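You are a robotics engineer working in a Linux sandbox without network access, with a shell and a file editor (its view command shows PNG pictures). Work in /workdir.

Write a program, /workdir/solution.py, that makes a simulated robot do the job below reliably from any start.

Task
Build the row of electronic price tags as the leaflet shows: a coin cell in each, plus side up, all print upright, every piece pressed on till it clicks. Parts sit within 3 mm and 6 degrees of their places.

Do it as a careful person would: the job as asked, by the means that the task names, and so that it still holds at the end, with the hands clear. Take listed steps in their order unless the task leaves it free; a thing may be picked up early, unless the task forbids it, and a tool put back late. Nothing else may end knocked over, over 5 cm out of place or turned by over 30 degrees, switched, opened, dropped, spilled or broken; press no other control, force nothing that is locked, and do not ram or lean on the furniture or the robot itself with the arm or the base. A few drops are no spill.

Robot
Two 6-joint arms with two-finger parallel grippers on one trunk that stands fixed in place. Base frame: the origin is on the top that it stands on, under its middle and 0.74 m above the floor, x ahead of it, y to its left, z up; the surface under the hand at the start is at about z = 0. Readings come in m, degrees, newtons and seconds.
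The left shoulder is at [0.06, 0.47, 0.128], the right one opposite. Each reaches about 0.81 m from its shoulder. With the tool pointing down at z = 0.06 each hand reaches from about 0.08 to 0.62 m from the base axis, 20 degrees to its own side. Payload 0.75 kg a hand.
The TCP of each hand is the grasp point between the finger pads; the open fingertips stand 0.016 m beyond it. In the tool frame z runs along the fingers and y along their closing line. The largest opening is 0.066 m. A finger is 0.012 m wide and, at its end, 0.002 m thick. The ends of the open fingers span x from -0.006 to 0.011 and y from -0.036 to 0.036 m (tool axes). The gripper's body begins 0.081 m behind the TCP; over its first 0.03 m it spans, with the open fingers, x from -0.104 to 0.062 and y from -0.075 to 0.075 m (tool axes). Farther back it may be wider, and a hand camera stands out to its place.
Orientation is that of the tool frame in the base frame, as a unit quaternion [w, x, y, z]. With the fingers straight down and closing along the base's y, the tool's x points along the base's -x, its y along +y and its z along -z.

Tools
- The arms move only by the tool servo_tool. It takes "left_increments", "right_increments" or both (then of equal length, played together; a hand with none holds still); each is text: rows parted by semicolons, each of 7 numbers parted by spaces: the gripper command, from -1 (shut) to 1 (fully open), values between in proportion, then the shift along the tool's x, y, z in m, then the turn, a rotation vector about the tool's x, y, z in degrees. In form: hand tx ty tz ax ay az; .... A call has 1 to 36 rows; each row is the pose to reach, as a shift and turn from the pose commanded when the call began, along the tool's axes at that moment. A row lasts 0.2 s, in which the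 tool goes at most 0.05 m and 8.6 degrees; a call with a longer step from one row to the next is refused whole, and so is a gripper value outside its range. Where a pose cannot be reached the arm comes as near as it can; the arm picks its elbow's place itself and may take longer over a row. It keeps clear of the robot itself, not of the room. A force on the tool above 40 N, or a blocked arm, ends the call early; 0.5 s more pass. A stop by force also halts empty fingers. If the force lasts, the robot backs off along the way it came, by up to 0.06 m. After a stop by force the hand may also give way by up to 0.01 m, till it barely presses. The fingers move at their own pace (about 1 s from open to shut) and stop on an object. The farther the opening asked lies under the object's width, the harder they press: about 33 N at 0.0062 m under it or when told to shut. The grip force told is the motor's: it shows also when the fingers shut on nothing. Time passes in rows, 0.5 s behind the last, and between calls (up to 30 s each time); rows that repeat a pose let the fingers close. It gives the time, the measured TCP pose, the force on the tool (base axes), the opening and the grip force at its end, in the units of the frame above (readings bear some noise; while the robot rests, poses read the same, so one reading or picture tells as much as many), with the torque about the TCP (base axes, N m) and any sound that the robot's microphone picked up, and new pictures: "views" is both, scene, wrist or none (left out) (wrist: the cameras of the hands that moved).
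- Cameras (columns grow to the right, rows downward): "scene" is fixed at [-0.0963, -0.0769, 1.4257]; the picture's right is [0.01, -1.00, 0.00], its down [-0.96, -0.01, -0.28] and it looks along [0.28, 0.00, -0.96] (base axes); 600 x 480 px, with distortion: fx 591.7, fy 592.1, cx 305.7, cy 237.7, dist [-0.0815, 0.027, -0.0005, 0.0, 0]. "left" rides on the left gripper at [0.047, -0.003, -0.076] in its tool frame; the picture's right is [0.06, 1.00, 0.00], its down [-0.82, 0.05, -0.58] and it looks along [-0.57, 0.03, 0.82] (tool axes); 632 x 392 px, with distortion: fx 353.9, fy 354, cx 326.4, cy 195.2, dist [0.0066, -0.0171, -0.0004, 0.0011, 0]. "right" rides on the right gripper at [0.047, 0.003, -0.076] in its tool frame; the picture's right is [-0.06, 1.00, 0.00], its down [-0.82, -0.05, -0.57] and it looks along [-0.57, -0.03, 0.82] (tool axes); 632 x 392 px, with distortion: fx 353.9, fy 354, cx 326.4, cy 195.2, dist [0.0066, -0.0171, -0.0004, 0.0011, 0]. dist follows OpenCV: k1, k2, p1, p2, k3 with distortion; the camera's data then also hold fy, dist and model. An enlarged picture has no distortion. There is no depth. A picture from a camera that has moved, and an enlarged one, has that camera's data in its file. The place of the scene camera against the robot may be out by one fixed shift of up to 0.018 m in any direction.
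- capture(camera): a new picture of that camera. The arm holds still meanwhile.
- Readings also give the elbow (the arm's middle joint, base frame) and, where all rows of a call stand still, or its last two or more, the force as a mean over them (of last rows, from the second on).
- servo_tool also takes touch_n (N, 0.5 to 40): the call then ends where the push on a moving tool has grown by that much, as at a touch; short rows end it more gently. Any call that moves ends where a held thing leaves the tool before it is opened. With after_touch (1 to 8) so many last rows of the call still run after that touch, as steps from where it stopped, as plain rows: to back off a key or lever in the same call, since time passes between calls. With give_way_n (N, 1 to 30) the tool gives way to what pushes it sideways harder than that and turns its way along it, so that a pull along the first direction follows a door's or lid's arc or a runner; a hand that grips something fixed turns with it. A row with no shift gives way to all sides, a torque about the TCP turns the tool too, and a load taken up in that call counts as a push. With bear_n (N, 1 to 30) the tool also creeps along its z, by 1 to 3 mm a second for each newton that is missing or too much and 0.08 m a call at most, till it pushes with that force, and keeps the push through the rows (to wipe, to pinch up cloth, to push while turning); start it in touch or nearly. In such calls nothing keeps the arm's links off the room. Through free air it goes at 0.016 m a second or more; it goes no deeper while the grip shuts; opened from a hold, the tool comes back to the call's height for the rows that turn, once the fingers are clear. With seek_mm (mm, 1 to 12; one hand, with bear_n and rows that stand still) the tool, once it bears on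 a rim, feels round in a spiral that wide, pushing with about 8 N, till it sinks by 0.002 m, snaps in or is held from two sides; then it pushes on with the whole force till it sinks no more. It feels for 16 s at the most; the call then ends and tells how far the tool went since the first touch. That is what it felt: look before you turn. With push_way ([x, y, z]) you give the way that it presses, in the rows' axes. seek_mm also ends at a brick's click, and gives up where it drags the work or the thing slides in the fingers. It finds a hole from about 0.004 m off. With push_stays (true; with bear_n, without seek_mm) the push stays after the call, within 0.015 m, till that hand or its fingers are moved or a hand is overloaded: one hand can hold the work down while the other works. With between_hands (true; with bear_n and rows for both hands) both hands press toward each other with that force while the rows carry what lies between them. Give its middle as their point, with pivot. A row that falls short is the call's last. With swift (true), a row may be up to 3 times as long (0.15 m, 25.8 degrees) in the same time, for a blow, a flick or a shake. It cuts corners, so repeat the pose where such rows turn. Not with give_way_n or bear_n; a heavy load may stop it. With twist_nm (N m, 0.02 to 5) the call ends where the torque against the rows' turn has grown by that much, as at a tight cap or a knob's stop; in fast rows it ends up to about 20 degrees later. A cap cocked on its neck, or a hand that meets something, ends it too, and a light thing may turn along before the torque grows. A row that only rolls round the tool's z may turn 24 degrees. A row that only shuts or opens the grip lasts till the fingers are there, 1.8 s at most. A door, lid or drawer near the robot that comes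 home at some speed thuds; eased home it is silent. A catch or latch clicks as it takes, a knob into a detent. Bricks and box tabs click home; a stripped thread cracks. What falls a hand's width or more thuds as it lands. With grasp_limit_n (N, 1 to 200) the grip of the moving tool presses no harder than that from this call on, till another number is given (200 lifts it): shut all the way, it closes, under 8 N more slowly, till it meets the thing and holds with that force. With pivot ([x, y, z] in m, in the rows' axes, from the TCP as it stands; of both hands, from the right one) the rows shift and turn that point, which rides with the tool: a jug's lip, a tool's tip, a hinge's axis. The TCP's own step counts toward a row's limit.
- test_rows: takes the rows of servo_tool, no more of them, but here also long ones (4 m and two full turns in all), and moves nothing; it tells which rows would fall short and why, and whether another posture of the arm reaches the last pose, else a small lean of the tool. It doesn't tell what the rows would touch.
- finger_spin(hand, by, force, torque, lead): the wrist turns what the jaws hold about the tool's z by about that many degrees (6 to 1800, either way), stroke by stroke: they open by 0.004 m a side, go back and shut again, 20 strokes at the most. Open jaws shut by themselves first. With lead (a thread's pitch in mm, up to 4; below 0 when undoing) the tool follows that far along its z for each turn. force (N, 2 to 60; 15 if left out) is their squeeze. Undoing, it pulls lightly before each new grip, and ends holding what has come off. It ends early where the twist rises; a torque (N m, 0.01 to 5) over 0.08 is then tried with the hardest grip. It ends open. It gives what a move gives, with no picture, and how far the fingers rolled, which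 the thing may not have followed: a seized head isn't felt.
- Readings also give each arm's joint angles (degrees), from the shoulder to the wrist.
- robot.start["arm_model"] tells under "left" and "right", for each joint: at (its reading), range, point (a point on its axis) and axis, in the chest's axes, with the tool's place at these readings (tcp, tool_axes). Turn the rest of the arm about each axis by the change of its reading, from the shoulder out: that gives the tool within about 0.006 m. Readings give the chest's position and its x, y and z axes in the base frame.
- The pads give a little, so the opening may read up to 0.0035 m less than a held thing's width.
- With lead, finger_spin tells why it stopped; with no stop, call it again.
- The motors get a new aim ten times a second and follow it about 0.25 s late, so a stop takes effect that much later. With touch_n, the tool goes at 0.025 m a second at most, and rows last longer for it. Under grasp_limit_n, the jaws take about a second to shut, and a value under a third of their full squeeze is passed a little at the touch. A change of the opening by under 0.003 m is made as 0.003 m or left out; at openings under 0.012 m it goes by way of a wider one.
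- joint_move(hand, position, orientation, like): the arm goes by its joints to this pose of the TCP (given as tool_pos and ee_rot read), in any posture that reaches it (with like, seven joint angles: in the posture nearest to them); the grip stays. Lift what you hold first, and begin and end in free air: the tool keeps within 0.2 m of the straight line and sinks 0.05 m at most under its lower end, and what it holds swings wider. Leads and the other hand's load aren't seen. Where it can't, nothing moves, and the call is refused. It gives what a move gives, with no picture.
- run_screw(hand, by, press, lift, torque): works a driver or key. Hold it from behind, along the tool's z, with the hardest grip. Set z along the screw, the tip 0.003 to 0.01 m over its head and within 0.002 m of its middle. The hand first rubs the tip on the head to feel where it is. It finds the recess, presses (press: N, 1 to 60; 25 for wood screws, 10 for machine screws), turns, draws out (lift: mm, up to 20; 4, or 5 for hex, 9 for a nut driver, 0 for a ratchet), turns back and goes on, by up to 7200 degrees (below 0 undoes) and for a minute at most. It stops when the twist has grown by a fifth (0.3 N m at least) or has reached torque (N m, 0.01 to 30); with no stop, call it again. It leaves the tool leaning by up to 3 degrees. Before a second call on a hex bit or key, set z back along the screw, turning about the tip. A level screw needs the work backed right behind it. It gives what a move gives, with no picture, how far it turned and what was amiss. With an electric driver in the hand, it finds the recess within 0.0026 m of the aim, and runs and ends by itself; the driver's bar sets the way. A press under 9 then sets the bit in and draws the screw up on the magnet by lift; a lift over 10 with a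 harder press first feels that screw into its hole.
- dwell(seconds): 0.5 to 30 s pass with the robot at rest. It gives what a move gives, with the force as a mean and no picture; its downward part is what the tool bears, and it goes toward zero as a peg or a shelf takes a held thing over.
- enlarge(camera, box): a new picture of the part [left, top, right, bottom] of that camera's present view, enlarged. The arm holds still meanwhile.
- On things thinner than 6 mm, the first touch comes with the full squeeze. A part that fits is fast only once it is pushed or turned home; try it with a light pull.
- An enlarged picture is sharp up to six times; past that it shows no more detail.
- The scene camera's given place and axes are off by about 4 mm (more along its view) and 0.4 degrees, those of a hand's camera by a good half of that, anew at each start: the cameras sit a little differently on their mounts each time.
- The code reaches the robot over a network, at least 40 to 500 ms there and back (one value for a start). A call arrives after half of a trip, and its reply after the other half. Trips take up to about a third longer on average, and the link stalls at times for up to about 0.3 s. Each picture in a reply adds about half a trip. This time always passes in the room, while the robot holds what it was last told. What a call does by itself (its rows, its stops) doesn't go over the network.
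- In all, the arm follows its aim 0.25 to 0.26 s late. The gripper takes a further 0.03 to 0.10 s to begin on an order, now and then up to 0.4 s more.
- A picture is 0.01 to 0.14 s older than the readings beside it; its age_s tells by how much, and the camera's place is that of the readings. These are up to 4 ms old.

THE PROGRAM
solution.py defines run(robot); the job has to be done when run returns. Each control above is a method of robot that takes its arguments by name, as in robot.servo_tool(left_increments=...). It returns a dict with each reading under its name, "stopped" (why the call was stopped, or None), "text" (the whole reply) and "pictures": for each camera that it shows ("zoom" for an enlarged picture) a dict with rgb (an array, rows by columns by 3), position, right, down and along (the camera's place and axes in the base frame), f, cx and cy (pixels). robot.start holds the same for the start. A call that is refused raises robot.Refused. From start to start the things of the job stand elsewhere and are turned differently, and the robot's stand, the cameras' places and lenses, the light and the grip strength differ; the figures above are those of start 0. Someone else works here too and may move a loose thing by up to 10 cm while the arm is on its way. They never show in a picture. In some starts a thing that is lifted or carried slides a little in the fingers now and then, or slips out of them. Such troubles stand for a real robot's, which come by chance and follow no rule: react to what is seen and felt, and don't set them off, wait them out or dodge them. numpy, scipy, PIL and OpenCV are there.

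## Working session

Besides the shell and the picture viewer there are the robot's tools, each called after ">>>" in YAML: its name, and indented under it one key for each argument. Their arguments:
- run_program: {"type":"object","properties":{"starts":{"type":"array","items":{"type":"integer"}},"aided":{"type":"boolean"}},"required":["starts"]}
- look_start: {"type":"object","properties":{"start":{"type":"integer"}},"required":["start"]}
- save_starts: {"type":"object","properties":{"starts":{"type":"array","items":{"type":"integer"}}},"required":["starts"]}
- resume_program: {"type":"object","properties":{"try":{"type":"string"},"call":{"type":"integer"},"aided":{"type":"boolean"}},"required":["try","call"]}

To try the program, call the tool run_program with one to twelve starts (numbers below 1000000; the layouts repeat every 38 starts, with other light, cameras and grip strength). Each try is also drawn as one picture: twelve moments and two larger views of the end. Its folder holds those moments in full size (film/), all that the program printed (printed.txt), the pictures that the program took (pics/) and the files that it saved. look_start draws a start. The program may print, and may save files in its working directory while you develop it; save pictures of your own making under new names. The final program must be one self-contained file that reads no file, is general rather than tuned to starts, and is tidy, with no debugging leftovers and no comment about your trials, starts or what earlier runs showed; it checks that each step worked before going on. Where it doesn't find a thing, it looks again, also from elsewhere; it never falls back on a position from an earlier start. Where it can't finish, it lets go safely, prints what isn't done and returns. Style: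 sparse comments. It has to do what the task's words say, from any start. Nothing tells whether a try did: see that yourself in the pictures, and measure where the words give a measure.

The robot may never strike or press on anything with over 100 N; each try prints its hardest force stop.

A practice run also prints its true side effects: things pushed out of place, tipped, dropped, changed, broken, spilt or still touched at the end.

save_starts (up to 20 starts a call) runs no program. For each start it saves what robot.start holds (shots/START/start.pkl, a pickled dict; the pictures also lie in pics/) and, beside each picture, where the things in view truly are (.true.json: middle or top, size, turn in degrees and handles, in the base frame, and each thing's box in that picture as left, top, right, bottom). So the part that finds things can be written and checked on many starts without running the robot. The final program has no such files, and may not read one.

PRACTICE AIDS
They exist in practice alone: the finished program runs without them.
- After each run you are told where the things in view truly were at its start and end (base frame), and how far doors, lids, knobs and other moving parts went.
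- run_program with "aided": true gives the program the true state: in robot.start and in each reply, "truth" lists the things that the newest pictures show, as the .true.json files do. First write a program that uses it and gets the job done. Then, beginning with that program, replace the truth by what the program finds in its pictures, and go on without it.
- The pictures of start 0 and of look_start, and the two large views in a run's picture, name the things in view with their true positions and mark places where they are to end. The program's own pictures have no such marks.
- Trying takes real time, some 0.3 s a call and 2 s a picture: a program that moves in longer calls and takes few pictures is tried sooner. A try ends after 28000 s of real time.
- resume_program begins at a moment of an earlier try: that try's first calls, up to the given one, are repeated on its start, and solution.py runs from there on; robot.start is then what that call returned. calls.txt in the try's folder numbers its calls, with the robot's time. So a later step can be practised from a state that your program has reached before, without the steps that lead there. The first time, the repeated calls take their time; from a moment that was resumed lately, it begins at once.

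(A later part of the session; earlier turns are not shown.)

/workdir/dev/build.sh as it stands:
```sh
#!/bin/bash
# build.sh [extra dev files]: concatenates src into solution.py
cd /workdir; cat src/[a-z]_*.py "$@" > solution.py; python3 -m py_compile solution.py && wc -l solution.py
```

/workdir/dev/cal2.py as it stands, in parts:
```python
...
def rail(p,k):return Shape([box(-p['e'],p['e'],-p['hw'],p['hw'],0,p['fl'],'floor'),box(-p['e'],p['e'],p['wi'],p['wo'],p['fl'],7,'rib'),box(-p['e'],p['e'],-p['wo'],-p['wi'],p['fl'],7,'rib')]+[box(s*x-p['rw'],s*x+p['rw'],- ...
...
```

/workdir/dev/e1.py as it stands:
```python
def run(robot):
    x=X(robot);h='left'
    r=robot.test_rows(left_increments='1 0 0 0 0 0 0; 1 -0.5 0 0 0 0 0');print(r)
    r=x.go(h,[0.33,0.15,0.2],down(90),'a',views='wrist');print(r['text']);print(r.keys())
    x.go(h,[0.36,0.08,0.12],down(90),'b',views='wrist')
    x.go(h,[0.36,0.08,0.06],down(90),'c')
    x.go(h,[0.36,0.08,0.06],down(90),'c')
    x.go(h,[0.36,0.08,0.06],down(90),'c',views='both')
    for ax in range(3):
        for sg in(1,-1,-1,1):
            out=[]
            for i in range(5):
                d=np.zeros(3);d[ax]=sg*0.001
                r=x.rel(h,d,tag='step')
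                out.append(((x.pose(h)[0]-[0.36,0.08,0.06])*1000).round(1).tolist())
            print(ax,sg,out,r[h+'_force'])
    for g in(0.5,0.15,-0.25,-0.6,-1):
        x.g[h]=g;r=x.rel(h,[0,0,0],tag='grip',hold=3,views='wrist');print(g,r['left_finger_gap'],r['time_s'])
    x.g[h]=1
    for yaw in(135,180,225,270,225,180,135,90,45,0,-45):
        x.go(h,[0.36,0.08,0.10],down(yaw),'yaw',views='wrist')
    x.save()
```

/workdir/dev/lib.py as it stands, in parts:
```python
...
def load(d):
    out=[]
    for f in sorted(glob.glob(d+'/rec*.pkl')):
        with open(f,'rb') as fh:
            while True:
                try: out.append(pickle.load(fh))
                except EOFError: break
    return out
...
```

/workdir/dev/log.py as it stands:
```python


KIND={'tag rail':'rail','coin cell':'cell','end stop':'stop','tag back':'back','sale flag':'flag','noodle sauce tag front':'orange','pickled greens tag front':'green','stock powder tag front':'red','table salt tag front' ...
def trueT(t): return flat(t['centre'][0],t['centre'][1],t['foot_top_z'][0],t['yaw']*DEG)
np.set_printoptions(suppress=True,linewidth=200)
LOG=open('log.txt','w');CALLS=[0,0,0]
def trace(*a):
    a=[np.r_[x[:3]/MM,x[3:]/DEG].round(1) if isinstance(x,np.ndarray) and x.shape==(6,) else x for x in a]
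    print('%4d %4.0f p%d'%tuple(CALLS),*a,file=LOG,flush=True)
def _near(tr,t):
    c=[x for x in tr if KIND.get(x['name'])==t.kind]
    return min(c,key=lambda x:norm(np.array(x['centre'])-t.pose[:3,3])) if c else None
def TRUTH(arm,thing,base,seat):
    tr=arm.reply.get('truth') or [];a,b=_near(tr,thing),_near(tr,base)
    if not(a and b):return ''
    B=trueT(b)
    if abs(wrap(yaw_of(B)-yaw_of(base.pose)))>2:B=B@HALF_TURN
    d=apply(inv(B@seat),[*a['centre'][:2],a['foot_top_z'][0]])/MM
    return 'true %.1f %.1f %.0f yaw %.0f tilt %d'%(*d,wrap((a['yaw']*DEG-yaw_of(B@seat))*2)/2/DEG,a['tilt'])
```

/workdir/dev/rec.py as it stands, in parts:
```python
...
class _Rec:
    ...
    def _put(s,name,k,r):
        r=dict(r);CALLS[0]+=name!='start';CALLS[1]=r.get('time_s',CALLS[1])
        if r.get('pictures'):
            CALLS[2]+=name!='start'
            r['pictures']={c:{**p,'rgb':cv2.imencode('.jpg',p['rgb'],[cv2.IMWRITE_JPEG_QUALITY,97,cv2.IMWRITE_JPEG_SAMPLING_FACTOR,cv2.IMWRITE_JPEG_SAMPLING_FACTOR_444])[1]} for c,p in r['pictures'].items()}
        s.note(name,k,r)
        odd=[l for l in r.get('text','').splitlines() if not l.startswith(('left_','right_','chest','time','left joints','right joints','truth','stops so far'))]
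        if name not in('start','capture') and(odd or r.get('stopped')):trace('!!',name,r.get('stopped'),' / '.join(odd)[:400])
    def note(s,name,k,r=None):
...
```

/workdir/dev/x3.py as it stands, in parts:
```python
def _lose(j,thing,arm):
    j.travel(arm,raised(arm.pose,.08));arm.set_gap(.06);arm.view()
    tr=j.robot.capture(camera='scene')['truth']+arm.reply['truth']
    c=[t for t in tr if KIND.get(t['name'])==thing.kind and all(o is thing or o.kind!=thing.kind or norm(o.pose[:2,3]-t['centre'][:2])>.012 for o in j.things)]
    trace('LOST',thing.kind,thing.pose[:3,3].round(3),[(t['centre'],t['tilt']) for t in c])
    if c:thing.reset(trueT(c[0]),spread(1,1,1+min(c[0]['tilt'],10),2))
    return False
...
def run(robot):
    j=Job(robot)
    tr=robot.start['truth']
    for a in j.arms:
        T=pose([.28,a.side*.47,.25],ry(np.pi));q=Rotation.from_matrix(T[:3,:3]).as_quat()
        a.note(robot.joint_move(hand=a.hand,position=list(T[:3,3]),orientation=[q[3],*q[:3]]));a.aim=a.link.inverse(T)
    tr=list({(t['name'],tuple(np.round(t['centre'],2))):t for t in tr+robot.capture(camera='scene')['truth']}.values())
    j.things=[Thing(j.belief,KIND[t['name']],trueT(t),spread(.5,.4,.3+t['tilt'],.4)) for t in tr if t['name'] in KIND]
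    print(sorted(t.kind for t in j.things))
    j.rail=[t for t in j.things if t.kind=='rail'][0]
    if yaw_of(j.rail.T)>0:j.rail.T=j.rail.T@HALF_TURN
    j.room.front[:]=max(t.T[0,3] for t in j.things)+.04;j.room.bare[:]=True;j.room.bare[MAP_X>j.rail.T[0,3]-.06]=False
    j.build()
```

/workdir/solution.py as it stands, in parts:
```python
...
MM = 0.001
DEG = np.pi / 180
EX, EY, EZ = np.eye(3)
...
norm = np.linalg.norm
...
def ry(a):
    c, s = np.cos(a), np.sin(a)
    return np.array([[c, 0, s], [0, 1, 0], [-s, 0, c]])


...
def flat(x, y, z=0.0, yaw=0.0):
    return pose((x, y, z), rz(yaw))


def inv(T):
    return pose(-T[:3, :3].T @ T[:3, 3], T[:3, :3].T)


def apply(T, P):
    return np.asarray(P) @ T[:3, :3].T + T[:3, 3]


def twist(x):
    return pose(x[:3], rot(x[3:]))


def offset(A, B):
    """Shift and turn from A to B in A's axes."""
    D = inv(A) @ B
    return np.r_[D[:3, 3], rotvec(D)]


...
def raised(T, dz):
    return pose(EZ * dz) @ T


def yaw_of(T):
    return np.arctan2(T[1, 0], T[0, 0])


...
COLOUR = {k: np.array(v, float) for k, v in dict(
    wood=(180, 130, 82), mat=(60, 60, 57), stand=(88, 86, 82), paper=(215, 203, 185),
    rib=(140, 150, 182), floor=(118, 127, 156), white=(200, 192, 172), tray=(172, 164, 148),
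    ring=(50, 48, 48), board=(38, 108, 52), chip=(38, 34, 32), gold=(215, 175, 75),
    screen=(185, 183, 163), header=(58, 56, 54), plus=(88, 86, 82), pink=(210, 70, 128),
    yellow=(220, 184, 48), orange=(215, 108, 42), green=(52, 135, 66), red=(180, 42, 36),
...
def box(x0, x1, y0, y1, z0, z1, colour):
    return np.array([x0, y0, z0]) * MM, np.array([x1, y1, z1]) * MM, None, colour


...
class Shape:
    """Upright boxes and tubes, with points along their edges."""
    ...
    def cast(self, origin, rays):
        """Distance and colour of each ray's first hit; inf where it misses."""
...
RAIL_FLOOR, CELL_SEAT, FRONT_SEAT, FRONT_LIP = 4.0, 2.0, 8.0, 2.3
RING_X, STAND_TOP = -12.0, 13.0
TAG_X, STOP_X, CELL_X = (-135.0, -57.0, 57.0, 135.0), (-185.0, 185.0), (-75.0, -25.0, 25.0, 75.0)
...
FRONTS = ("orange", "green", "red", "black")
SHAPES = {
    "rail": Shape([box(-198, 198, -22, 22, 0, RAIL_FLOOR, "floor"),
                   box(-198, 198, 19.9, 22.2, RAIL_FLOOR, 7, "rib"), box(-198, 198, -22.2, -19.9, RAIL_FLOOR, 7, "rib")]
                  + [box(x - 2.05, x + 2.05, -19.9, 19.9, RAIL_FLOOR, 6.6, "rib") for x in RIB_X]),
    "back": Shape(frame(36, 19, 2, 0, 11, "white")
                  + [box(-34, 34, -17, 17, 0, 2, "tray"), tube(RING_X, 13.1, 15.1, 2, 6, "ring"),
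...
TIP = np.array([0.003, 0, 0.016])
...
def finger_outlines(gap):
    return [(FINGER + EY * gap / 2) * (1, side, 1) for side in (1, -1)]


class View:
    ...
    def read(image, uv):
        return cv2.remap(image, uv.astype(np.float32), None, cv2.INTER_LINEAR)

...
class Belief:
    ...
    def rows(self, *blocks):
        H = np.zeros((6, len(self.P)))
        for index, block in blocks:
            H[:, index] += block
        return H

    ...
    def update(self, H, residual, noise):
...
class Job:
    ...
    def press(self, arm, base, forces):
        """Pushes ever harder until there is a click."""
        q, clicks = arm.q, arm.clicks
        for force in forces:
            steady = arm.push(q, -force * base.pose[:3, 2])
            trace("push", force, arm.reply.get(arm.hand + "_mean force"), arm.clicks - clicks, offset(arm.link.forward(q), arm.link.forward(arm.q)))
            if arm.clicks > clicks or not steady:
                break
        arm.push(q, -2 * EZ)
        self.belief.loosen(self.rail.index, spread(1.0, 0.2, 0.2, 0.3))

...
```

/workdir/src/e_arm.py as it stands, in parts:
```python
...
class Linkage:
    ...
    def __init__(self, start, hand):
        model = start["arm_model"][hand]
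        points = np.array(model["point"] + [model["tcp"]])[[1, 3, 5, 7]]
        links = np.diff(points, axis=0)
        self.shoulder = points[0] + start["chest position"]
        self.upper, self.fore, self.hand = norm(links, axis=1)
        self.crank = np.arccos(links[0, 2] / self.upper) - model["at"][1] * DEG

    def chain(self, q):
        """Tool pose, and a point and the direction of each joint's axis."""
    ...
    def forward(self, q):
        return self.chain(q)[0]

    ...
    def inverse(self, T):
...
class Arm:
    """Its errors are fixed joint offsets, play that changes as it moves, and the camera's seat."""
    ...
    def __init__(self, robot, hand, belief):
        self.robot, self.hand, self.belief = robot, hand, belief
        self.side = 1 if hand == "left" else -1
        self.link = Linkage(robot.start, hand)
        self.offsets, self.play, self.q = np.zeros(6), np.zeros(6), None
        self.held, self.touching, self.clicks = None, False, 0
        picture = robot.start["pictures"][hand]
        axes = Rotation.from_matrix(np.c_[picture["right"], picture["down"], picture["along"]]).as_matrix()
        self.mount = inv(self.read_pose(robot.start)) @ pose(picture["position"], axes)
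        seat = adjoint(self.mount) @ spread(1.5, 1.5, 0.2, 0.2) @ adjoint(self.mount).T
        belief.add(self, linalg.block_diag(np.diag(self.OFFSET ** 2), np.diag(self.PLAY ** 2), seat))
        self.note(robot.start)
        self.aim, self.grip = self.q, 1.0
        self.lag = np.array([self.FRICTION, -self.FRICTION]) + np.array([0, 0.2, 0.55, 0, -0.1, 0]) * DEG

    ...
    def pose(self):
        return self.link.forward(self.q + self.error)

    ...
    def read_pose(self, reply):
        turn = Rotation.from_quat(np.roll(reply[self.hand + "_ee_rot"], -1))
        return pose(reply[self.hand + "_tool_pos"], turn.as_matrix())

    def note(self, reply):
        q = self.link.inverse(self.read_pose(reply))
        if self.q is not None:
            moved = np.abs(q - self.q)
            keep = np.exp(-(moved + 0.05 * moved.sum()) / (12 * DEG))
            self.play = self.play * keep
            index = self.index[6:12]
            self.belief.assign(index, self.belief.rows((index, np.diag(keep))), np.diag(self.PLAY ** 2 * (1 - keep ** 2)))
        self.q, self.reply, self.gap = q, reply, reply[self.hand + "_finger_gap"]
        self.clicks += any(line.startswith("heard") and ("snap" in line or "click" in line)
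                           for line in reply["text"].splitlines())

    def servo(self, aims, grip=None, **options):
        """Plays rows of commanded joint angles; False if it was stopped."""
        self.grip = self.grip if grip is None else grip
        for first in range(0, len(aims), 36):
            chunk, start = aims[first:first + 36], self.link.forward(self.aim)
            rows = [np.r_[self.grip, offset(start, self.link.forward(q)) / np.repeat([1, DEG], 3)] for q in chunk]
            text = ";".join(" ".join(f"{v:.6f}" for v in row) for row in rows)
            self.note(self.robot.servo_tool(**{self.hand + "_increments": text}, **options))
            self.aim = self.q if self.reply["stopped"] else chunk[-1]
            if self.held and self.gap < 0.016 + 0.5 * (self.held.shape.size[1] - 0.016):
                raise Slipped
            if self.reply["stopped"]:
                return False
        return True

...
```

>>> run_program:
  starts: [0,1,5,13,16,31]
  aided: true

```text
start 0: the program crashed; ended at 11 s after 5 calls; force stops 0; side effects: none; picture: runs/014_start0/film.png
truly, at the start (base frame, m): tag rail middle [0.383, -0.052, 0.007], turned -92.0 degrees; coin cell middle [0.261, 0.078, 0.016], turned -85.0 degrees; coin cell middle [0.266, 0.028, 0.016], turned -85.0 degrees; coin cell middle [0.27, -0.022, 0.016], turned -85.0 degrees; coin cell middle [0.274, -0.071, 0.016], turned -85.0 degrees; end stop middle [0.173, 0.005, 0.008], turned -115.0 degrees; tag back middle [0.428, 0.277, 0.006], turned -83.0 degrees; noodle sauce tag front middle [0.255, -0.454, 0.005], turned 165.0 degrees; tag back middle [0.118, 0.196, 0.006], turned 153.0 degrees; pickled greens tag front middle [0.234, -0.349, 0.005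], turned 151.0 degrees; sale flag middle [0.255, -0.266, 0.008], turned 105.0 degrees; tag back middle [0.274, 0.255, 0.006], turned -49.0 degrees; stock powder tag front middle [0.446, -0.45, 0.005], turned 175.0 degrees; tag back middle [0.128, 0.31, 0.006], turned -36.0 degrees; table salt tag front middle [0.141, -0.194, 0.005], turned 8.0 degrees; end stop middle [0.287, -0.137, 0.008], turned 32.0 degrees
truly, at the end (base frame, m): tag rail middle [0.383, -0.052, 0.007], turned -92.0 degrees; coin cell middle [0.261, 0.078, 0.016], turned -85.0 degrees; coin cell middle [0.266, 0.028, 0.016], turned -85.0 degrees; coin cell middle [0.27, -0.022, 0.016], turned -85.0 degrees; coin cell middle [0.274, -0.071, 0.016], turned -85.0 degrees; end stop middle [0.173, 0.005, 0.008], turned -115.0 degrees; tag back middle [0.428, 0.277, 0.006], turned -83.0 degrees; noodle sauce tag front middle [0.255, -0.454, 0.005], turned 165.0 degrees; tag back middle [0.118, 0.196, 0.006], turned 153.0 degrees; pickled greens tag front middle [0.234, -0.349, 0.005], turned 151.0 degrees; sale flag middle [0.255, -0.266, 0.008], turned 105.0 degrees; tag back middle [0.274, 0.255, 0.006], turned -49.0 degrees; stock powder tag front middle [0.446, -0.45, 0.005], turned 175.0 degrees; tag back middle [0.128, 0.31, 0.006], turned -36.0 degrees; table salt tag front middle [0.141, -0.194, 0.005], turned 8.0 degrees; end stop middle [0.287, -0.137, 0.008], turned 32.0 degrees
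['back', 'back', 'back', 'back', 'black', 'cell', 'cell', 'cell', 'cell', 'flag', 'green', 'orange', 'rail', 'red', 'stop', 'stop']
Traceback (most recent call last):
  File "solution.py", line 1091, in run
    _run(r)
    ~~~~^^^
  File "solution.py", line 1060, in run
    j.build()
    ~~~~~~~^^
  File "solution.py", line 1015, in build
    backs = self.fit_all([("back", self.rail, slot(x)) for x in TAG_X])
  File "solution.py", line 997, in fit_all
    if not self.pick(arm, thing, G):
           ~~~~~~~~~^^^^^^^^^^^^^^^
  File "solution.py", line 849, in pick
    if not self.look(arm).get(thing):
           ~~~~~~~~~^^^^^
  File "solution.py", line 768, in look
    view = arm.view()
  File "solution.py", line 1085, in _v
    v=_view(a);NOTE('state',dict(hand=a.hand,pose=a.pose,mount=a.mount,gap=a.gap,things=[(m.kind,m.pose,m.carrier is a,m.covered,id(m)) for m in a.belief.members if isinstance(m,Thing)]));return v
  File "solution.py", line 643, in view
    self.note(self.robot.capture(camera=self.hand))
    ~~~~~~~~~^^^^^^^^^^^^^^^^^^^^^^^^^^^^^^^^^^^^^^
  File "solution.py", line 570, in note
    q = self.link.inverse(self.read_pose(reply))
                          ~~~~~~~~~~~~~~^^^^^^^
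  File "solution.py", line 566, in read_pose
    turn = Rotation.from_quat(np.roll(reply[self.hand + "_ee_rot"], -1))
                                      ~~~~~^^^^^^^^^^^^^^^^^^^^^^^
KeyError: 'left_ee_rot'

start 1: the program crashed; ended at 10 s after 5 calls; force stops 0; side effects: none; picture: runs/014_start1/film.png
truly, at the start (base frame, m): tag rail middle [0.361, -0.014, 0.007], turned -92.0 degrees; coin cell middle [0.232, 0.058, 0.016], turned -85.0 degrees; coin cell middle [0.237, 0.008, 0.016], turned -85.0 degrees; coin cell middle [0.241, -0.042, 0.016], turned -85.0 degrees; coin cell middle [0.246, -0.092, 0.016], turned -85.0 degrees; end stop middle [0.345, 0.3, 0.008], turned 69.0 degrees; tag back middle [0.134, -0.056, 0.006], turned -77.0 degrees; noodle sauce tag front middle [0.388, -0.493, 0.005], turned -86.0 degrees; tag back middle [0.07, 0.104, 0.006], turned 32.0 degrees; pickled greens tag front middle [0.42, -0.319, 0.005], turned -168.0 degrees; sale flag middle [0.16, -0.141, 0.008], turned -135.0 degrees; tag back middle [0.229, 0.388, 0.006], turned -35.0 degrees; stock powder tag front middle [0.151, -0.233, 0.005], turned -132.0 degrees; tag back middle [0.435, 0.093, 0.007], turned 69.0 degrees; table salt tag front middle [0.269, -0.224, 0.005], turned -4.0 degrees; end stop middle [0.274, -0.384, 0.008], turned -57.0 degrees
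truly, at the end (base frame, m): tag rail middle [0.361, -0.014, 0.007], turned -92.0 degrees; coin cell middle [0.232, 0.058, 0.016], turned -85.0 degrees; coin cell middle [0.237, 0.008, 0.016], turned -85.0 degrees; coin cell middle [0.241, -0.042, 0.016], turned -85.0 degrees; coin cell middle [0.246, -0.092, 0.016], turned -85.0 degrees; end stop middle [0.345, 0.3, 0.008], turned 69.0 degrees; tag back middle [0.134, -0.056, 0.006], turned -77.0 degrees; noodle sauce tag front middle [0.388, -0.493, 0.005], turned -86.0 degrees; tag back middle [0.07, 0.104, 0.006], turned 32.0 degrees; pickled greens tag front middle [0.42, -0.319, 0.005], turned -168.0 degrees; sale flag middle [0.16, -0.141, 0.008], turned -135.0 degrees; tag back middle [0.229, 0.388, 0.006], turned -35.0 degrees; stock powder tag front middle [0.151, -0.233, 0.005], turned -132.0 degrees; tag back middle [0.435, 0.093, 0.007], turned 69.0 degrees; table salt tag front middle [0.269, -0.224, 0.005], turned -4.0 degrees; end stop middle [0.274, -0.384, 0.008], turned -57.0 degrees
['back', 'back', 'back', 'back', 'black', 'cell', 'cell', 'cell', 'cell', 'flag', 'green', 'orange', 'rail', 'red', 'stop', 'stop']
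Traceback (most recent call last):
  File "solution.py", line 1091, in run
    _run(r)
    ~~~~^^^
  File "solution.py", line 1060, in run
    j.build()
    ~~~~~~~^^
  File "solution.py", line 1015, in build
    backs = self.fit_all([("back", self.rail, slot(x)) for x in TAG_X])
  File "solution.py", line 997, in fit_all
    if not self.pick(arm, thing, G):
           ~~~~~~~~~^^^^^^^^^^^^^^^
  File "solution.py", line 849, in pick
    if not self.look(arm).get(thing):
           ~~~~~~~~~^^^^^
  File "solution.py", line 768, in look
    view = arm.view()
  File "solution.py", line 1085, in _v
    v=_view(a);NOTE('state',dict(hand=a.hand,pose=a.pose,mount=a.mount,gap=a.gap,things=[(m.kind,m.pose,m.carrier is a,m.covered,id(m)) for m in a.belief.members if isinstance(m,Thing)]));return v
  File "solution.py", line 643, in view
    self.note(self.robot.capture(camera=self.hand))
    ~~~~~~~~~^^^^^^^^^^^^^^^^^^^^^^^^^^^^^^^^^^^^^^
  File "solution.py", line 570, in note
    q = self.link.inverse(self.read_pose(reply))
                          ~~~~~~~~~~~~~~^^^^^^^
  File "solution.py", line 566, in read_pose
    turn = Rotation.from_quat(np.roll(reply[self.hand + "_ee_rot"], -1))
                                      ~~~~~^^^^^^^^^^^^^^^^^^^^^^^
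KeyError: 'left_ee_rot'

start 5: the program crashed; ended at 8 s after 5 calls; force stops 0; side effects: none; picture: runs/014_start5/film.png
truly, at the start (base frame, m): tag rail middle [0.286, 0.001, 0.007], turned -89.0 degrees; coin cell middle [0.175, 0.061, 0.016], turned -85.0 degrees; coin cell middle [0.179, 0.011, 0.016], turned -85.0 degrees; coin cell middle [0.183, -0.038, 0.016], turned -85.0 degrees; coin cell middle [0.188, -0.088, 0.016], turned -85.0 degrees; end stop middle [0.191, 0.464, 0.008], turned 89.0 degrees; tag back middle [0.179, 0.246, 0.006], turned 6.0 degrees; noodle sauce tag front middle [0.361, -0.035, 0.006], turned -14.0 degrees; tag back middle [-0.014, 0.154, 0.006], turned -143.0 degrees; pickled greens tag front middle [0.031, -0.21, 0.005], turned -104.0 degrees; sale flag middle [0.142, -0.304, 0.008], turned 38.0 degrees; tag back middle [0.284, 0.308, 0.006], turned 51.0 degrees; stock powder tag front middle [0.225, -0.466, 0.005], turned 31.0 degrees; tag back middle [0.373, 0.409, 0.006], turned -167.0 degrees; table salt tag front middle [0.376, -0.194, 0.005], turned 64.0 degrees; end stop middle [0.325, -0.336, 0.008], turned 53.0 degrees
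truly, at the end (base frame, m): tag rail middle [0.286, 0.001, 0.007], turned -89.0 degrees; coin cell middle [0.175, 0.061, 0.016], turned -85.0 degrees; coin cell middle [0.179, 0.011, 0.016], turned -85.0 degrees; coin cell middle [0.183, -0.038, 0.016], turned -85.0 degrees; coin cell middle [0.188, -0.088, 0.016], turned -85.0 degrees; tag back middle [0.179, 0.246, 0.006], turned 6.0 degrees; noodle sauce tag front middle [0.361, -0.035, 0.006], turned -14.0 degrees; tag back middle [-0.014, 0.154, 0.006], turned -143.0 degrees; pickled greens tag front middle [0.031, -0.21, 0.005], turned -104.0 degrees; sale flag middle [0.142, -0.304, 0.008], turned 38.0 degrees; tag back middle [0.284, 0.308, 0.006], turned 51.0 degrees; stock powder tag front middle [0.225, -0.466, 0.005], turned 31.0 degrees; tag back middle [0.373, 0.409, 0.006], turned -167.0 degrees; table salt tag front middle [0.376, -0.194, 0.005], turned 64.0 degrees; end stop middle [0.325, -0.336, 0.008], turned 53.0 degrees; cell stand middle [0.181, -0.014, 0.007], turned -85.0 degrees
['back', 'back', 'back', 'back', 'black', 'cell', 'cell', 'cell', 'cell', 'flag', 'green', 'orange', 'rail', 'red', 'stop', 'stop']
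Traceback (most recent call last):
  File "solution.py", line 1091, in run
    _run(r)
    ~~~~^^^
  File "solution.py", line 1060, in run
    j.build()
    ~~~~~~~^^
  File "solution.py", line 1015, in build
    backs = self.fit_all([("back", self.rail, slot(x)) for x in TAG_X])
  File "solution.py", line 997, in fit_all
    if not self.pick(arm, thing, G):
           ~~~~~~~~~^^^^^^^^^^^^^^^
  File "solution.py", line 849, in pick
    if not self.look(arm).get(thing):
           ~~~~~~~~~^^^^^
  File "solution.py", line 768, in look
    view = arm.view()
  File "solution.py", line 1085, in _v
    v=_view(a);NOTE('state',dict(hand=a.hand,pose=a.pose,mount=a.mount,gap=a.gap,things=[(m.kind,m.pose,m.carrier is a,m.covered,id(m)) for m in a.belief.members if isinstance(m,Thing)]));return v
  File "solution.py", line 643, in view
    self.note(self.robot.capture(camera=self.hand))
    ~~~~~~~~~^^^^^^^^^^^^^^^^^^^^^^^^^^^^^^^^^^^^^^
  File "solution.py", line 570, in note
    q = self.link.inverse(self.read_pose(reply))
                          ~~~~~~~~~~~~~~^^^^^^^
  File "solution.py", line 566, in read_pose
    turn = Rotation.from_quat(np.roll(reply[self.hand + "_ee_rot"], -1))
                                      ~~~~~^^^^^^^^^^^^^^^^^^^^^^^
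KeyError: 'left_ee_rot'

start 13: the program crashed; ended at 9 s after 5 calls; force stops 0; side effects: none; picture: runs/014_start13/film.png
truly, at the start (base frame, m): tag rail middle [0.325, -0.053, 0.007], turned -87.0 degrees; coin cell middle [0.202, 0.084, 0.016], turned -104.0 degrees; coin cell middle [0.19, 0.036, 0.016], turned -104.0 degrees; coin cell middle [0.178, -0.013, 0.016], turned -104.0 degrees; coin cell middle [0.165, -0.061, 0.016], turned -104.0 degrees; end stop middle [0.168, 0.154, 0.008], turned -97.0 degrees; tag back middle [0.111, 0.312, 0.006], turned 173.0 degrees; noodle sauce tag front middle [0.241, -0.442, 0.005], turned 170.0 degrees; tag back middle [0.202, 0.409, 0.006], turned 29.0 degrees; pickled greens tag front middle [0.161, -0.267, 0.005], turned -107.0 degrees; sale flag middle [0.434, -0.059, 0.008], turned -34.0 degrees; tag back middle [0.319, 0.315, 0.006], turned 78.0 degrees; stock powder tag front middle [0.404, -0.232, 0.006], turned 100.0 degrees; tag back middle [0.418, 0.297, 0.006], turned -164.0 degrees; table salt tag front middle [0.268, -0.215, 0.006], turned 98.0 degrees; end stop middle [0.246, -0.32, 0.008], turned 91.0 degrees
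truly, at the end (base frame, m): tag rail middle [0.325, -0.053, 0.007], turned -87.0 degrees; coin cell middle [0.202, 0.084, 0.016], turned -104.0 degrees; coin cell middle [0.19, 0.036, 0.016], turned -104.0 degrees; coin cell middle [0.178, -0.013, 0.016], turned -104.0 degrees; coin cell middle [0.165, -0.061, 0.016], turned -104.0 degrees; end stop middle [0.168, 0.154, 0.008], turned -97.0 degrees; tag back middle [0.111, 0.312, 0.006], turned 173.0 degrees; noodle sauce tag front middle [0.241, -0.442, 0.005], turned 170.0 degrees; tag back middle [0.202, 0.409, 0.006], turned 29.0 degrees; pickled greens tag front middle [0.161, -0.267, 0.005], turned -107.0 degrees; sale flag middle [0.434, -0.059, 0.008], turned -34.0 degrees; tag back middle [0.319, 0.315, 0.006], turned 78.0 degrees; stock powder tag front middle [0.404, -0.232, 0.006], turned 100.0 degrees; tag back middle [0.418, 0.297, 0.006], turned -164.0 degrees; table salt tag front middle [0.268, -0.215, 0.006], turned 98.0 degrees; end stop middle [0.246, -0.32, 0.008], turned 91.0 degrees
['back', 'back', 'back', 'back', 'black', 'cell', 'cell', 'cell', 'cell', 'flag', 'green', 'orange', 'rail', 'red', 'stop', 'stop']
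Traceback (most recent call last):
  File "solution.py", line 1091, in run
    _run(r)
    ~~~~^^^
  File "solution.py", line 1060, in run
    j.build()
    ~~~~~~~^^
  File "solution.py", line 1015, in build
    backs = self.fit_all([("back", self.rail, slot(x)) for x in TAG_X])
  File "solution.py", line 997, in fit_all
    if not self.pick(arm, thing, G):
           ~~~~~~~~~^^^^^^^^^^^^^^^
  File "solution.py", line 849, in pick
    if not self.look(arm).get(thing):
           ~~~~~~~~~^^^^^
  File "solution.py", line 768, in look
    view = arm.view()
  File "solution.py", line 1085, in _v
    v=_view(a);NOTE('state',dict(hand=a.hand,pose=a.pose,mount=a.mount,gap=a.gap,things=[(m.kind,m.pose,m.carrier is a,m.covered,id(m)) for m in a.belief.members if isinstance(m,Thing)]));return v
  File "solution.py", line 643, in view
    self.note(self.robot.capture(camera=self.hand))
    ~~~~~~~~~^^^^^^^^^^^^^^^^^^^^^^^^^^^^^^^^^^^^^^
  File "solution.py", line 570, in note
    q = self.link.inverse(self.read_pose(reply))
                          ~~~~~~~~~~~~~~^^^^^^^
  File "solution.py", line 566, in read_pose
    turn = Rotation.from_quat(np.roll(reply[self.hand + "_ee_rot"], -1))
                                      ~~~~~^^^^^^^^^^^^^^^^^^^^^^^
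KeyError: 'left_ee_rot'

start 16: the program crashed; ended at 7 s after 5 calls; force stops 0; side effects: none; picture: runs/014_start16/film.png
truly, at the start (base frame, m): tag rail middle [0.366, -0.043, 0.007], turned -88.0 degrees; coin cell middle [0.251, 0.025, 0.016], turned -95.0 degrees; coin cell middle [0.247, -0.025, 0.016], turned -95.0 degrees; coin cell middle [0.243, -0.075, 0.016], turned -95.0 degrees; coin cell middle [0.239, -0.125, 0.016], turned -95.0 degrees; end stop middle [0.416, 0.132, 0.01], turned -162.0 degrees; tag back middle [0.196, 0.302, 0.006], turned 48.0 degrees; noodle sauce tag front middle [0.408, -0.519, 0.005], turned 156.0 degrees; tag back middle [0.224, 0.14, 0.006], turned 170.0 degrees; pickled greens tag front middle [0.474, -0.234, 0.005], turned -60.0 degrees; sale flag middle [0.442, -0.399, 0.008], turned 83.0 degrees; tag back middle [0.389, 0.274, 0.006], turned -140.0 degrees; stock powder tag front middle [0.176, -0.246, 0.005], turned -98.0 degrees; tag back middle [0.137, -0.054, 0.006], turned 92.0 degrees; table salt tag front middle [0.317, -0.383, 0.005], turned -106.0 degrees; end stop middle [0.489, -0.092, 0.008], turned 139.0 degrees
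truly, at the end (base frame, m): tag rail middle [0.366, -0.043, 0.007], turned -88.0 degrees; coin cell middle [0.251, 0.025, 0.016], turned -95.0 degrees; coin cell middle [0.247, -0.025, 0.016], turned -95.0 degrees; coin cell middle [0.243, -0.075, 0.016], turned -95.0 degrees; coin cell middle [0.239, -0.125, 0.016], turned -95.0 degrees; end stop middle [0.416, 0.132, 0.01], turned -162.0 degrees; tag back middle [0.196, 0.302, 0.006], turned 48.0 degrees; noodle sauce tag front middle [0.408, -0.519, 0.005], turned 156.0 degrees; tag back middle [0.224, 0.14, 0.006], turned 170.0 degrees; pickled greens tag front middle [0.474, -0.234, 0.005], turned -60.0 degrees; sale flag middle [0.442, -0.399, 0.008], turned 83.0 degrees; tag back middle [0.389, 0.274, 0.006], turned -140.0 degrees; stock powder tag front middle [0.176, -0.246, 0.005], turned -98.0 degrees; tag back middle [0.137, -0.054, 0.006], turned 92.0 degrees; table salt tag front middle [0.317, -0.383, 0.005], turned -106.0 degrees; end stop middle [0.489, -0.092, 0.008], turned 139.0 degrees
['back', 'back', 'back', 'back', 'black', 'cell', 'cell', 'cell', 'cell', 'flag', 'green', 'orange', 'rail', 'red', 'stop', 'stop']
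Traceback (most recent call last):
  File "solution.py", line 1091, in run
    _run(r)
    ~~~~^^^
  File "solution.py", line 1060, in run
    j.build()
    ~~~~~~~^^
  File "solution.py", line 1015, in build
    backs = self.fit_all([("back", self.rail, slot(x)) for x in TAG_X])
  File "solution.py", line 997, in fit_all
    if not self.pick(arm, thing, G):
           ~~~~~~~~~^^^^^^^^^^^^^^^
  File "solution.py", line 849, in pick
    if not self.look(arm).get(thing):
           ~~~~~~~~~^^^^^
  File "solution.py", line 768, in look
    view = arm.view()
  File "solution.py", line 1085, in _v
    v=_view(a);NOTE('state',dict(hand=a.hand,pose=a.pose,mount=a.mount,gap=a.gap,things=[(m.kind,m.pose,m.carrier is a,m.covered,id(m)) for m in a.belief.members if isinstance(m,Thing)]));return v
  File "solution.py", line 643, in view
    self.note(self.robot.capture(camera=self.hand))
    ~~~~~~~~~^^^^^^^^^^^^^^^^^^^^^^^^^^^^^^^^^^^^^^
  File "solution.py", line 570, in note
    q = self.link.inverse(self.read_pose(reply))
                          ~~~~~~~~~~~~~~^^^^^^^
  File "solution.py", line 566, in read_pose
    turn = Rotation.from_quat(np.roll(reply[self.hand + "_ee_rot"], -1))
                                      ~~~~~^^^^^^^^^^^^^^^^^^^^^^^
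KeyError: 'left_ee_rot'

start 31: the program crashed; ended at 7 s after 5 calls; force stops 0; side effects: none; picture: runs/014_start31/film.png
truly, at the start (base frame, m): tag rail middle [0.348, -0.083, 0.007], turned 92.0 degrees; coin cell middle [0.273, 0.027, 0.016], turned -90.0 degrees; coin cell middle [0.273, -0.023, 0.016], turned -90.0 degrees; coin cell middle [0.273, -0.073, 0.016], turned -90.0 degrees; coin cell middle [0.273, -0.123, 0.016], turned -90.0 degrees; end stop middle [0.216, -0.038, 0.008], turned 103.0 degrees; tag back middle [0.298, 0.466, 0.006], turned -52.0 degrees; noodle sauce tag front middle [0.183, -0.109, 0.005], turned 30.0 degrees; tag back middle [0.119, 0.146, 0.006], turned 6.0 degrees; pickled greens tag front middle [0.234, -0.216, 0.005], turned 170.0 degrees; sale flag middle [0.539, -0.074, 0.008], turned -165.0 degrees; tag back middle [0.4, 0.277, 0.006], turned 4.0 degrees; stock powder tag front middle [0.241, -0.361, 0.005], turned 72.0 degrees; table salt tag front middle [0.39, -0.418, 0.005], turned -141.0 degrees; end stop middle [0.167, -0.372, 0.008], turned 135.0 degrees; cell stand middle [0.273, -0.048, 0.007], turned -90.0 degrees
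truly, at the end (base frame, m): tag rail middle [0.348, -0.083, 0.007], turned 92.0 degrees; coin cell middle [0.273, 0.027, 0.016], turned -90.0 degrees; coin cell middle [0.273, -0.023, 0.016], turned -90.0 degrees; coin cell middle [0.273, -0.073, 0.016], turned -90.0 degrees; coin cell middle [0.273, -0.123, 0.016], turned -90.0 degrees; end stop middle [0.216, -0.038, 0.008], turned 103.0 degrees; tag back middle [0.298, 0.466, 0.006], turned -52.0 degrees; noodle sauce tag front middle [0.183, -0.109, 0.005], turned 30.0 degrees; tag back middle [0.119, 0.146, 0.006], turned 6.0 degrees; pickled greens tag front middle [0.234, -0.216, 0.005], turned 170.0 degrees; sale flag middle [0.539, -0.074, 0.008], turned -165.0 degrees; tag back middle [0.4, 0.277, 0.006], turned 4.0 degrees; stock powder tag front middle [0.241, -0.361, 0.005], turned 72.0 degrees; tag back middle [0.295, 0.363, 0.006], turned -59.0 degrees; table salt tag front middle [0.39, -0.418, 0.005], turned -141.0 degrees; end stop middle [0.167, -0.372, 0.008], turned 135.0 degrees
['back', 'back', 'back', 'back', 'black', 'cell', 'cell', 'cell', 'cell', 'flag', 'green', 'orange', 'rail', 'red', 'stand', 'stop', 'stop']
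Traceback (most recent call last):
  File "solution.py", line 1091, in run
    _run(r)
    ~~~~^^^
  File "solution.py", line 1060, in run
    j.build()
    ~~~~~~~^^
  File "solution.py", line 1015, in build
    backs = self.fit_all([("back", self.rail, slot(x)) for x in TAG_X])
  File "solution.py", line 997, in fit_all
    if not self.pick(arm, thing, G):
           ~~~~~~~~~^^^^^^^^^^^^^^^
  File "solution.py", line 849, in pick
    if not self.look(arm).get(thing):
           ~~~~~~~~~^^^^^
  File "solution.py", line 768, in look
    view = arm.view()
  File "solution.py", line 1085, in _v
    v=_view(a);NOTE('state',dict(hand=a.hand,pose=a.pose,mount=a.mount,gap=a.gap,things=[(m.kind,m.pose,m.carrier is a,m.covered,id(m)) for m in a.belief.members if isinstance(m,Thing)]));return v
  File "solution.py", line 643, in view
    self.note(self.robot.capture(camera=self.hand))
    ~~~~~~~~~^^^^^^^^^^^^^^^^^^^^^^^^^^^^^^^^^^^^^^
  File "solution.py", line 570, in note
    q = self.link.inverse(self.read_pose(reply))
                          ~~~~~~~~~~~~~~^^^^^^^
  File "solution.py", line 566, in read_pose
    turn = Rotation.from_quat(np.roll(reply[self.hand + "_ee_rot"], -1))
                                      ~~~~~^^^^^^^^^^^^^^^^^^^^^^^
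KeyError: 'left_ee_rot'
```

```bash
cd /workdir; python3 - <<'E'
p='src/e_arm.py';s=open(p).read()
s=s.replace('''        self.note(self.robot.capture(camera=self.hand))
        reply = self.reply
''','''        reply = self.robot.capture(camera=self.hand)
''')
open(p,'w').write(s)
p='dev/rec.py';s=open(p).read()
s=s.replace("        s.note(name,k,r)\n","        s.note(name,k,r)\n        if 'truth' in r:LAST[:]=r['truth']\n")
s=s.replace("if name not in('start','capture') and(odd or r.get('stopped'))","if name!='start' and(odd or r.get('stopped')) and(name!='capture' or 'heard' in r['text'])")
open(p,'w').write(s)
p='dev/log.py';s=open(p).read()
s=s.replace("arm.reply.get('truth') or []","LAST").replace("CALLS=[0,0,0]","CALLS=[0,0,0];LAST=[]")
open(p,'w').write(s)
p='dev/x3.py';s=open(p).read()
s=s.replace("    tr=j.robot.capture(camera='scene')['truth']+arm.reply['truth']","    tr=list(LAST);tr+=j.robot.capture(camera='scene')['truth']").replace("    print(sorted(t.kind for t in j.things))\n","")
open(p,'w').write(s)
E
cat > dev/mock.py <<'E'
"""Kinematic stand-in for smoke tests: python3 mock.py START [slip prob] [move prob]"""
import sys,os,pickle,json,glob,time,numpy as np
os.makedirs('/tmp/mock',exist_ok=True);os.chdir('/tmp/mock')
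exec(compile(open('/workdir/solution.py').read(),'/workdir/solution.py','exec'))
KN={'tag rail':'rail','coin cell':'cell','end stop':'stop','tag back':'back','sale flag':'flag','noodle sauce tag front':'orange','pickled greens tag front':'green','stock powder tag front':'red','table salt tag front':'black','cell stand':'stand'}
class Mock:
    class Refused(Exception):pass
    def __init__(s,n,slip,move):
        s.rng=np.random.default_rng(n);s.slip,s.move=slip,move;st=pickle.load(open(f'/workdir/shots/{n%38}/start.pkl','rb'));tr={}
        for f in glob.glob(f'/workdir/shots/{n%38}/pics/*.true.json'):
            for t in json.load(open(f)):tr[t['name'],tuple(t['centre'])]=t
        tT=lambda t:flat(*t['centre'][:2],t['foot_top_z'][0],t['yaw']*DEG)
        s.o=[dict(name=t['name'],k=KN[t['name']],T=tT(t),on=None,fix=False) for t in tr.values() if t['name'] in KN and t['name']!='cell stand']
        c=[o['T'] for o in s.o if o['k']=='cell'];T=c[0].copy();T[:3,3]=np.mean([x[:3,3] for x in c],0)*(1,1,0);s.o.append(dict(name='cell stand',k='stand',T=T,on=None,fix=True))
        s.rail=[o for o in s.o if o['k']=='rail'][0];s.bg=[(Shape([box(-220,220,-50,50,0,3,'mat')]),raised(s.rail['T'],-.003))]
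        x=max(o['T'][0,3] for o in s.o)+.05;s.bg.append((Shape([box(0,5,-440,440,0,265,'paper')]),pose((x,0,0),ry(.4))))
        s.t=0;s.a={};s.pic=st['pictures']
        for h in('left','right'):
            k=Linkage(st,h);T=pose(st[h+'_tool_pos'],Rotation.from_quat(np.roll(st[h+'_ee_rot'],-1)).as_matrix());p=st['pictures'][h]
            s.a[h]=dict(k=k,cmd=T,q=k.inverse(T),e=s.rng.normal(size=6)*Arm.OFFSET*.8,gap=.066,held=None,m=inv(T)@pose(p['position'],Rotation.from_matrix(np.c_[p['right'],p['down'],p['along']]).as_matrix()),dm=twist(s.rng.normal(size=6)*np.repeat([.001,.003],3)))
        s.start={**st,**s.reply(),'truth':s.truth()}
    def truth(s):return [dict(name=o['name'],centre=list(s.W(o)[:3,3]),foot_top_z=[s.W(o)[2,3]],yaw=yaw_of(s.W(o))/DEG,tilt=0) for o in s.o]
    def tool(s,a):return a['k'].forward(a['q']+a['e'])
    def W(s,o):return o['T'] if o['on'] is None else s.tool(o['on'])@o['T']
    def reply(s,stopped=None,text=''):
        r=dict(time_s=s.t,stopped=stopped,text=text,pictures={})
        for h,a in s.a.items():
            T=a['k'].forward(a['q']);r.update({h+'_tool_pos':list(T[:3,3]),h+'_ee_rot':list(np.roll(Rotation.from_matrix(T[:3,:3]).as_quat(),1)),h+'_finger_gap':a['gap'],h+'_force':[0,0,0],h+'_mean force':[0,0,0]})
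        return r
    def seat(s,o):
        R=s.rail['T'];k=o['k'];B=[b['T'] for b in s.o if b['k']=='back' and b['fix']]
        S=[b@flat(RING_X*MM,0,CELL_SEAT*MM) for b in B] if k=='cell' else [b@flat(0,0,FRONT_SEAT*MM) for b in B] if k in FRONTS else [R@flat(x*MM,0,.004,y) for x in dict(back=TAG_X,stop=STOP_X,flag=[0]).get(k,[]) for y in(0,np.pi)]
        for T in S:
            d=offset(T,s.W(o))
            if norm(d[:2])<.002 and abs(d[5])<.1:return T
    def support(s,o):
        T=s.seat(o)
        if T is not None:return T[2,3]+.0014*(not o['fix'])
        if o['fix']:return o['T'][2,3]
        P=apply(s.W(o),np.r_[SHAPES[o['k']].corners*.6,np.zeros((1,3))]);z=0
        for sh,T in s.bg[:1]+[(SHAPES[b['k']],b['T']) for b in s.o if b is not o and b['on'] is None and(b['fix'] or b['k']=='rail')]:
            if (np.abs(apply(inv(T),P))[:,:2]<sh.size[:2]/2).all(1).any():z=max(z,T[2,3]+sh.size[2])
        return z
    def settle(s,o):
        T=s.W(o);o['on']=None;o['T']=T;o['T']=flat(*T[:2,3],s.support(o),yaw_of(T))
    def joint_move(s,hand,position,orientation):
        a=s.a[hand];a['cmd']=pose(position,Rotation.from_quat(np.roll(orientation,-1)).as_matrix());a['q']=a['k'].inverse(a['cmd']);s.t+=3;return s.reply()
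    def servo_tool(s,**kw):
        h='left' if 'left_increments' in kw else 'right';a=s.a[h];rows=np.array([r.split() for r in kw[h+'_increments'].split(';')],float);text='';stop=None
        assert len(rows)<=36 and np.isfinite(rows).all();last=base=a['cmd']
        for r in rows:
            T=base@twist(r[1:]*np.repeat([1,DEG],3));d=offset(last,T);assert norm(d[:3])<.05 and norm(d[3:])<8.6*DEG;last=T;s.t+=.2
            if a['held'] and not a['held']['fix'] and norm(d[:3])>.01 and s.rng.random()<s.slip/10:
                o=a['held'];a['held']=None;o['T']=o['T']@flat(*s.rng.normal(size=2)*.01,0,s.rng.normal()*.4);s.settle(o);stop='left the tool';print('mock: slip',o['k']);break
            a['cmd']=T;q=a['k'].inverse(T);a['q']=q+np.array([0,.2,.55,0,-.1,0])*DEG+np.eye(6)[1]*1.9*DEG*norm((a['k'].chain(q)[1][3]-a['k'].shoulder)[:2])+s.rng.normal(size=6)*.04*DEG
        s.t+=.7;want=(rows[0,0]+1)*.033;tip=apply(s.tool(a),TIP);o=a['held'];deep=-tip[2]
        if o and not o['fix']:deep=s.support(o)-s.W(o)[2,3]
        elif o:deep=o['T'][2,3]+.006-tip[2]
        elif a['gap']<.01:
            for b in s.o:
                if b['k'] not in('rail','stand') and (np.abs(apply(inv(b['T']),tip))[:2]<SHAPES[b['k']].size[:2]/2).all():
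                    d=b['T'][2,3]+(.006 if b['k']=='back' else SHAPES[b['k']].size[2])-tip[2]
                    if d>deep:deep,o=d,b
        if deep>0:
            a['q']=a['k'].inverse(raised(s.tool(a),deep))-a['e']
            if o and not o['fix'] and deep>.012 and s.seat(o) is not None:o['T']=s.seat(o);o['on']=None;o['fix']=True;text='heard: snap'
        if a['held'] and want>a['gap']+.002:
            if not a['held']['fix']:s.settle(a['held'])
            a['held']=None
        if not a['held']:
            for o in s.o if want<a['gap'] else():
                sz=SHAPES[o['k']].size;p=apply(inv(o['T']),tip)
                if not o['fix'] and o['k']!='rail' and(np.abs(p[:2])<sz[:2]/2).all() and p[2]<sz[2] and want<sz[1]<a['gap']:
                    G=inv(s.tool(a))@o['T'];G[1,3]=0;o['T']=G;o['on']=a;a['held']=o;want=sz[1]-.001
            a['gap']=want
        if stop:a['cmd']=a['k'].forward(a['q'])
        if not a['held'] and len(rows)>5 and s.rng.random()<s.move:
            for o in s.o:
                if not o['fix'] and o['on'] is None and o['k'] not in('rail','cell') and norm(o['T'][:2,3]-tip[:2])<.03:
                    o['T']=o['T']@flat(*s.rng.uniform(-.07,.07,2),0,s.rng.normal()*.5);s.settle(o);print('mock: moved',o['k'])
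        return s.reply(stop,text)
    def capture(s,camera):
        s.t+=.3
        if camera=='scene':return dict(text='',pictures={},truth=s.truth())
        a=s.a[camera];p=s.pic[camera];C=s.tool(a)@a['m']@a['dm'];f=p['f'];K=2;v,u=(np.mgrid[:392*K,:632*K].astype('f4')+.5)/K-.5
        rays=np.stack([(u-p['cx'])/f,(v-p['cy'])/f,u*0+1],-1)@C[:3,:3].T.astype('f4');eye=C[:3,3];depth=np.where(rays[...,2]<-.01,-eye[2]/rays[...,2],9)
        im=(COLOUR['wood'].astype('f4')*(1+.05*np.sin((eye[0]+rays[...,0]*depth)*200))[...,None]).astype('f4')
        for sh,T in s.bg+[(SHAPES[o['k']],s.W(o)) for o in s.o]:
            Q=apply(inv(C)@T,np.r_[sh.corners,sh.corners+EZ*sh.size[2]] if sh.size[2]<.1 else sh.points)
            if Q[:,2].max()<.02:continue
            uv=(Q[:,:2]/np.maximum(Q[:,2:],.01)*f+(p['cx'],p['cy']))*K;lo,hi=np.clip([uv.min(0)-4,uv.max(0)+4],0,(632*K,392*K)).astype(int);w=np.s_[lo[1]:hi[1],lo[0]:hi[0]]
            if not depth[w].size:continue
            d,c=sh.cast(apply(inv(T),eye),rays[w].reshape(-1,3)@T[:3,:3]);d=d.reshape(depth[w].shape);m=d<depth[w];depth[w][m]=d[m];c=np.maximum(c,-160*c);im[w][m]=c.reshape(*d.shape,3)[m]
        im=cv2.resize(im,(632,392),interpolation=cv2.INTER_AREA)
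        for o in finger_outlines(a['gap']):
            Q=apply(inv(a['m']@a['dm']),o);cv2.fillPoly(im,[np.int32(Q[:,:2]/Q[:,2:]*f+(p['cx'],p['cy']))],(25,25,25))
        im=(cv2.GaussianBlur(im,(0,0),.6)+s.rng.normal(size=im.shape)*2).clip(0,255).astype('u1')
        return dict(text='',truth=s.truth(),pictures={camera:dict(rgb=im,f=f,cx=p['cx'],cy=p['cy'])})
m=Mock(int(sys.argv[1]),*(list(map(float,sys.argv[2:]))+[0,0])[:2]);t0=time.time();run(m)
print('mock: seated',sum(o['fix'] for o in m.o)-1,'of',len(m.o)-2,'sim',round(m.t),'real',round(time.time()-t0))
E
dev/build.sh dev/log.py dev/x3.py dev/rec.py; timeout 550 python3 dev/mock.py 0 2>&1 | tail -8; grep -c . /tmp/mock/log.txt; grep -E "PLAN|SEATED|NO CL|LOST|RELAY" /tmp/mock/log.txt | tail -8
```

```text
1090 solution.py
Traceback (most recent call last):
  File "/workdir/dev/mock.py", line 99, in <module>
    m=Mock(int(sys.argv[1]),*(list(map(float,sys.argv[2:]))+[0,0])[:2]);t0=time.time();run(m)
  File "/workdir/dev/mock.py", line 11, in __init__
    for t in json.load(open(f)):tr[t['name'],tuple(t['centre'])]=t
                                   ~^^^^^^^^
TypeError: string indices must be integers, not 'str'
0
```

```bash
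cd /workdir; python3 -c "
import json;d=json.load(open('shots/0/pics/000_left.true.json'));print(d.keys())"; sed -i "s/for t in json.load(open(f)):tr/for t in json.load(open(f))['things']:tr/" dev/mock.py;  timeout 550 python3 dev/mock.py 0 2>&1 | tail -8; grep -c . /tmp/mock/log.txt; grep -E "PLAN|SEATED|NO CL|LOST|RELAY" /tmp/mock/log.txt | tail -8
```

```text
dict_keys(['time_s', 'things'])
    j=Job(robot)
  File "/workdir/solution.py", line 736, in __init__
    self.arms = [Arm(robot, hand, self.belief) for hand in ("left", "right")]
                 ~~~^^^^^^^^^^^^^^^^^^^^^^^^^^
  File "/workdir/solution.py", line 540, in __init__
    picture = robot.start["pictures"][hand]
              ~~~~~~~~~~~~~~~~~~~~~~~^^^^^^
KeyError: 'left'
0
```

```bash
cd /workdir; sed -i "s/s.start={\*\*st,\*\*s.reply(),'truth'/s.start={**st,**s.reply(),'pictures':st['pictures'],'truth'/" dev/mock.py;  timeout 550 python3 dev/mock.py 0 2>&1 | tail -8; grep -c . /tmp/mock/log.txt; grep -E "PLAN|SEATED|NO CL|LOST|RELAY" /tmp/mock/log.txt | tail -8
```

```text
1553
 915 1222 p274 NO CLICK back
 916 1222 p275 PLAN back [0.385 0.089 0.009] -0.135 left 0.0
 998 1332 p299 NO CLICK back
 999 1332 p300 PLAN back [0.383 0.089 0.009] -0.135 left 0.0
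1081 1441 p324 NO CLICK back
1082 1441 p325 PLAN back [0.383 0.089 0.009] -0.135 left 0.0
1164 1551 p349 NO CLICK back
1165 1551 p350 PLAN back [0.383 0.088 0.009] -0.135 left 0.0
```

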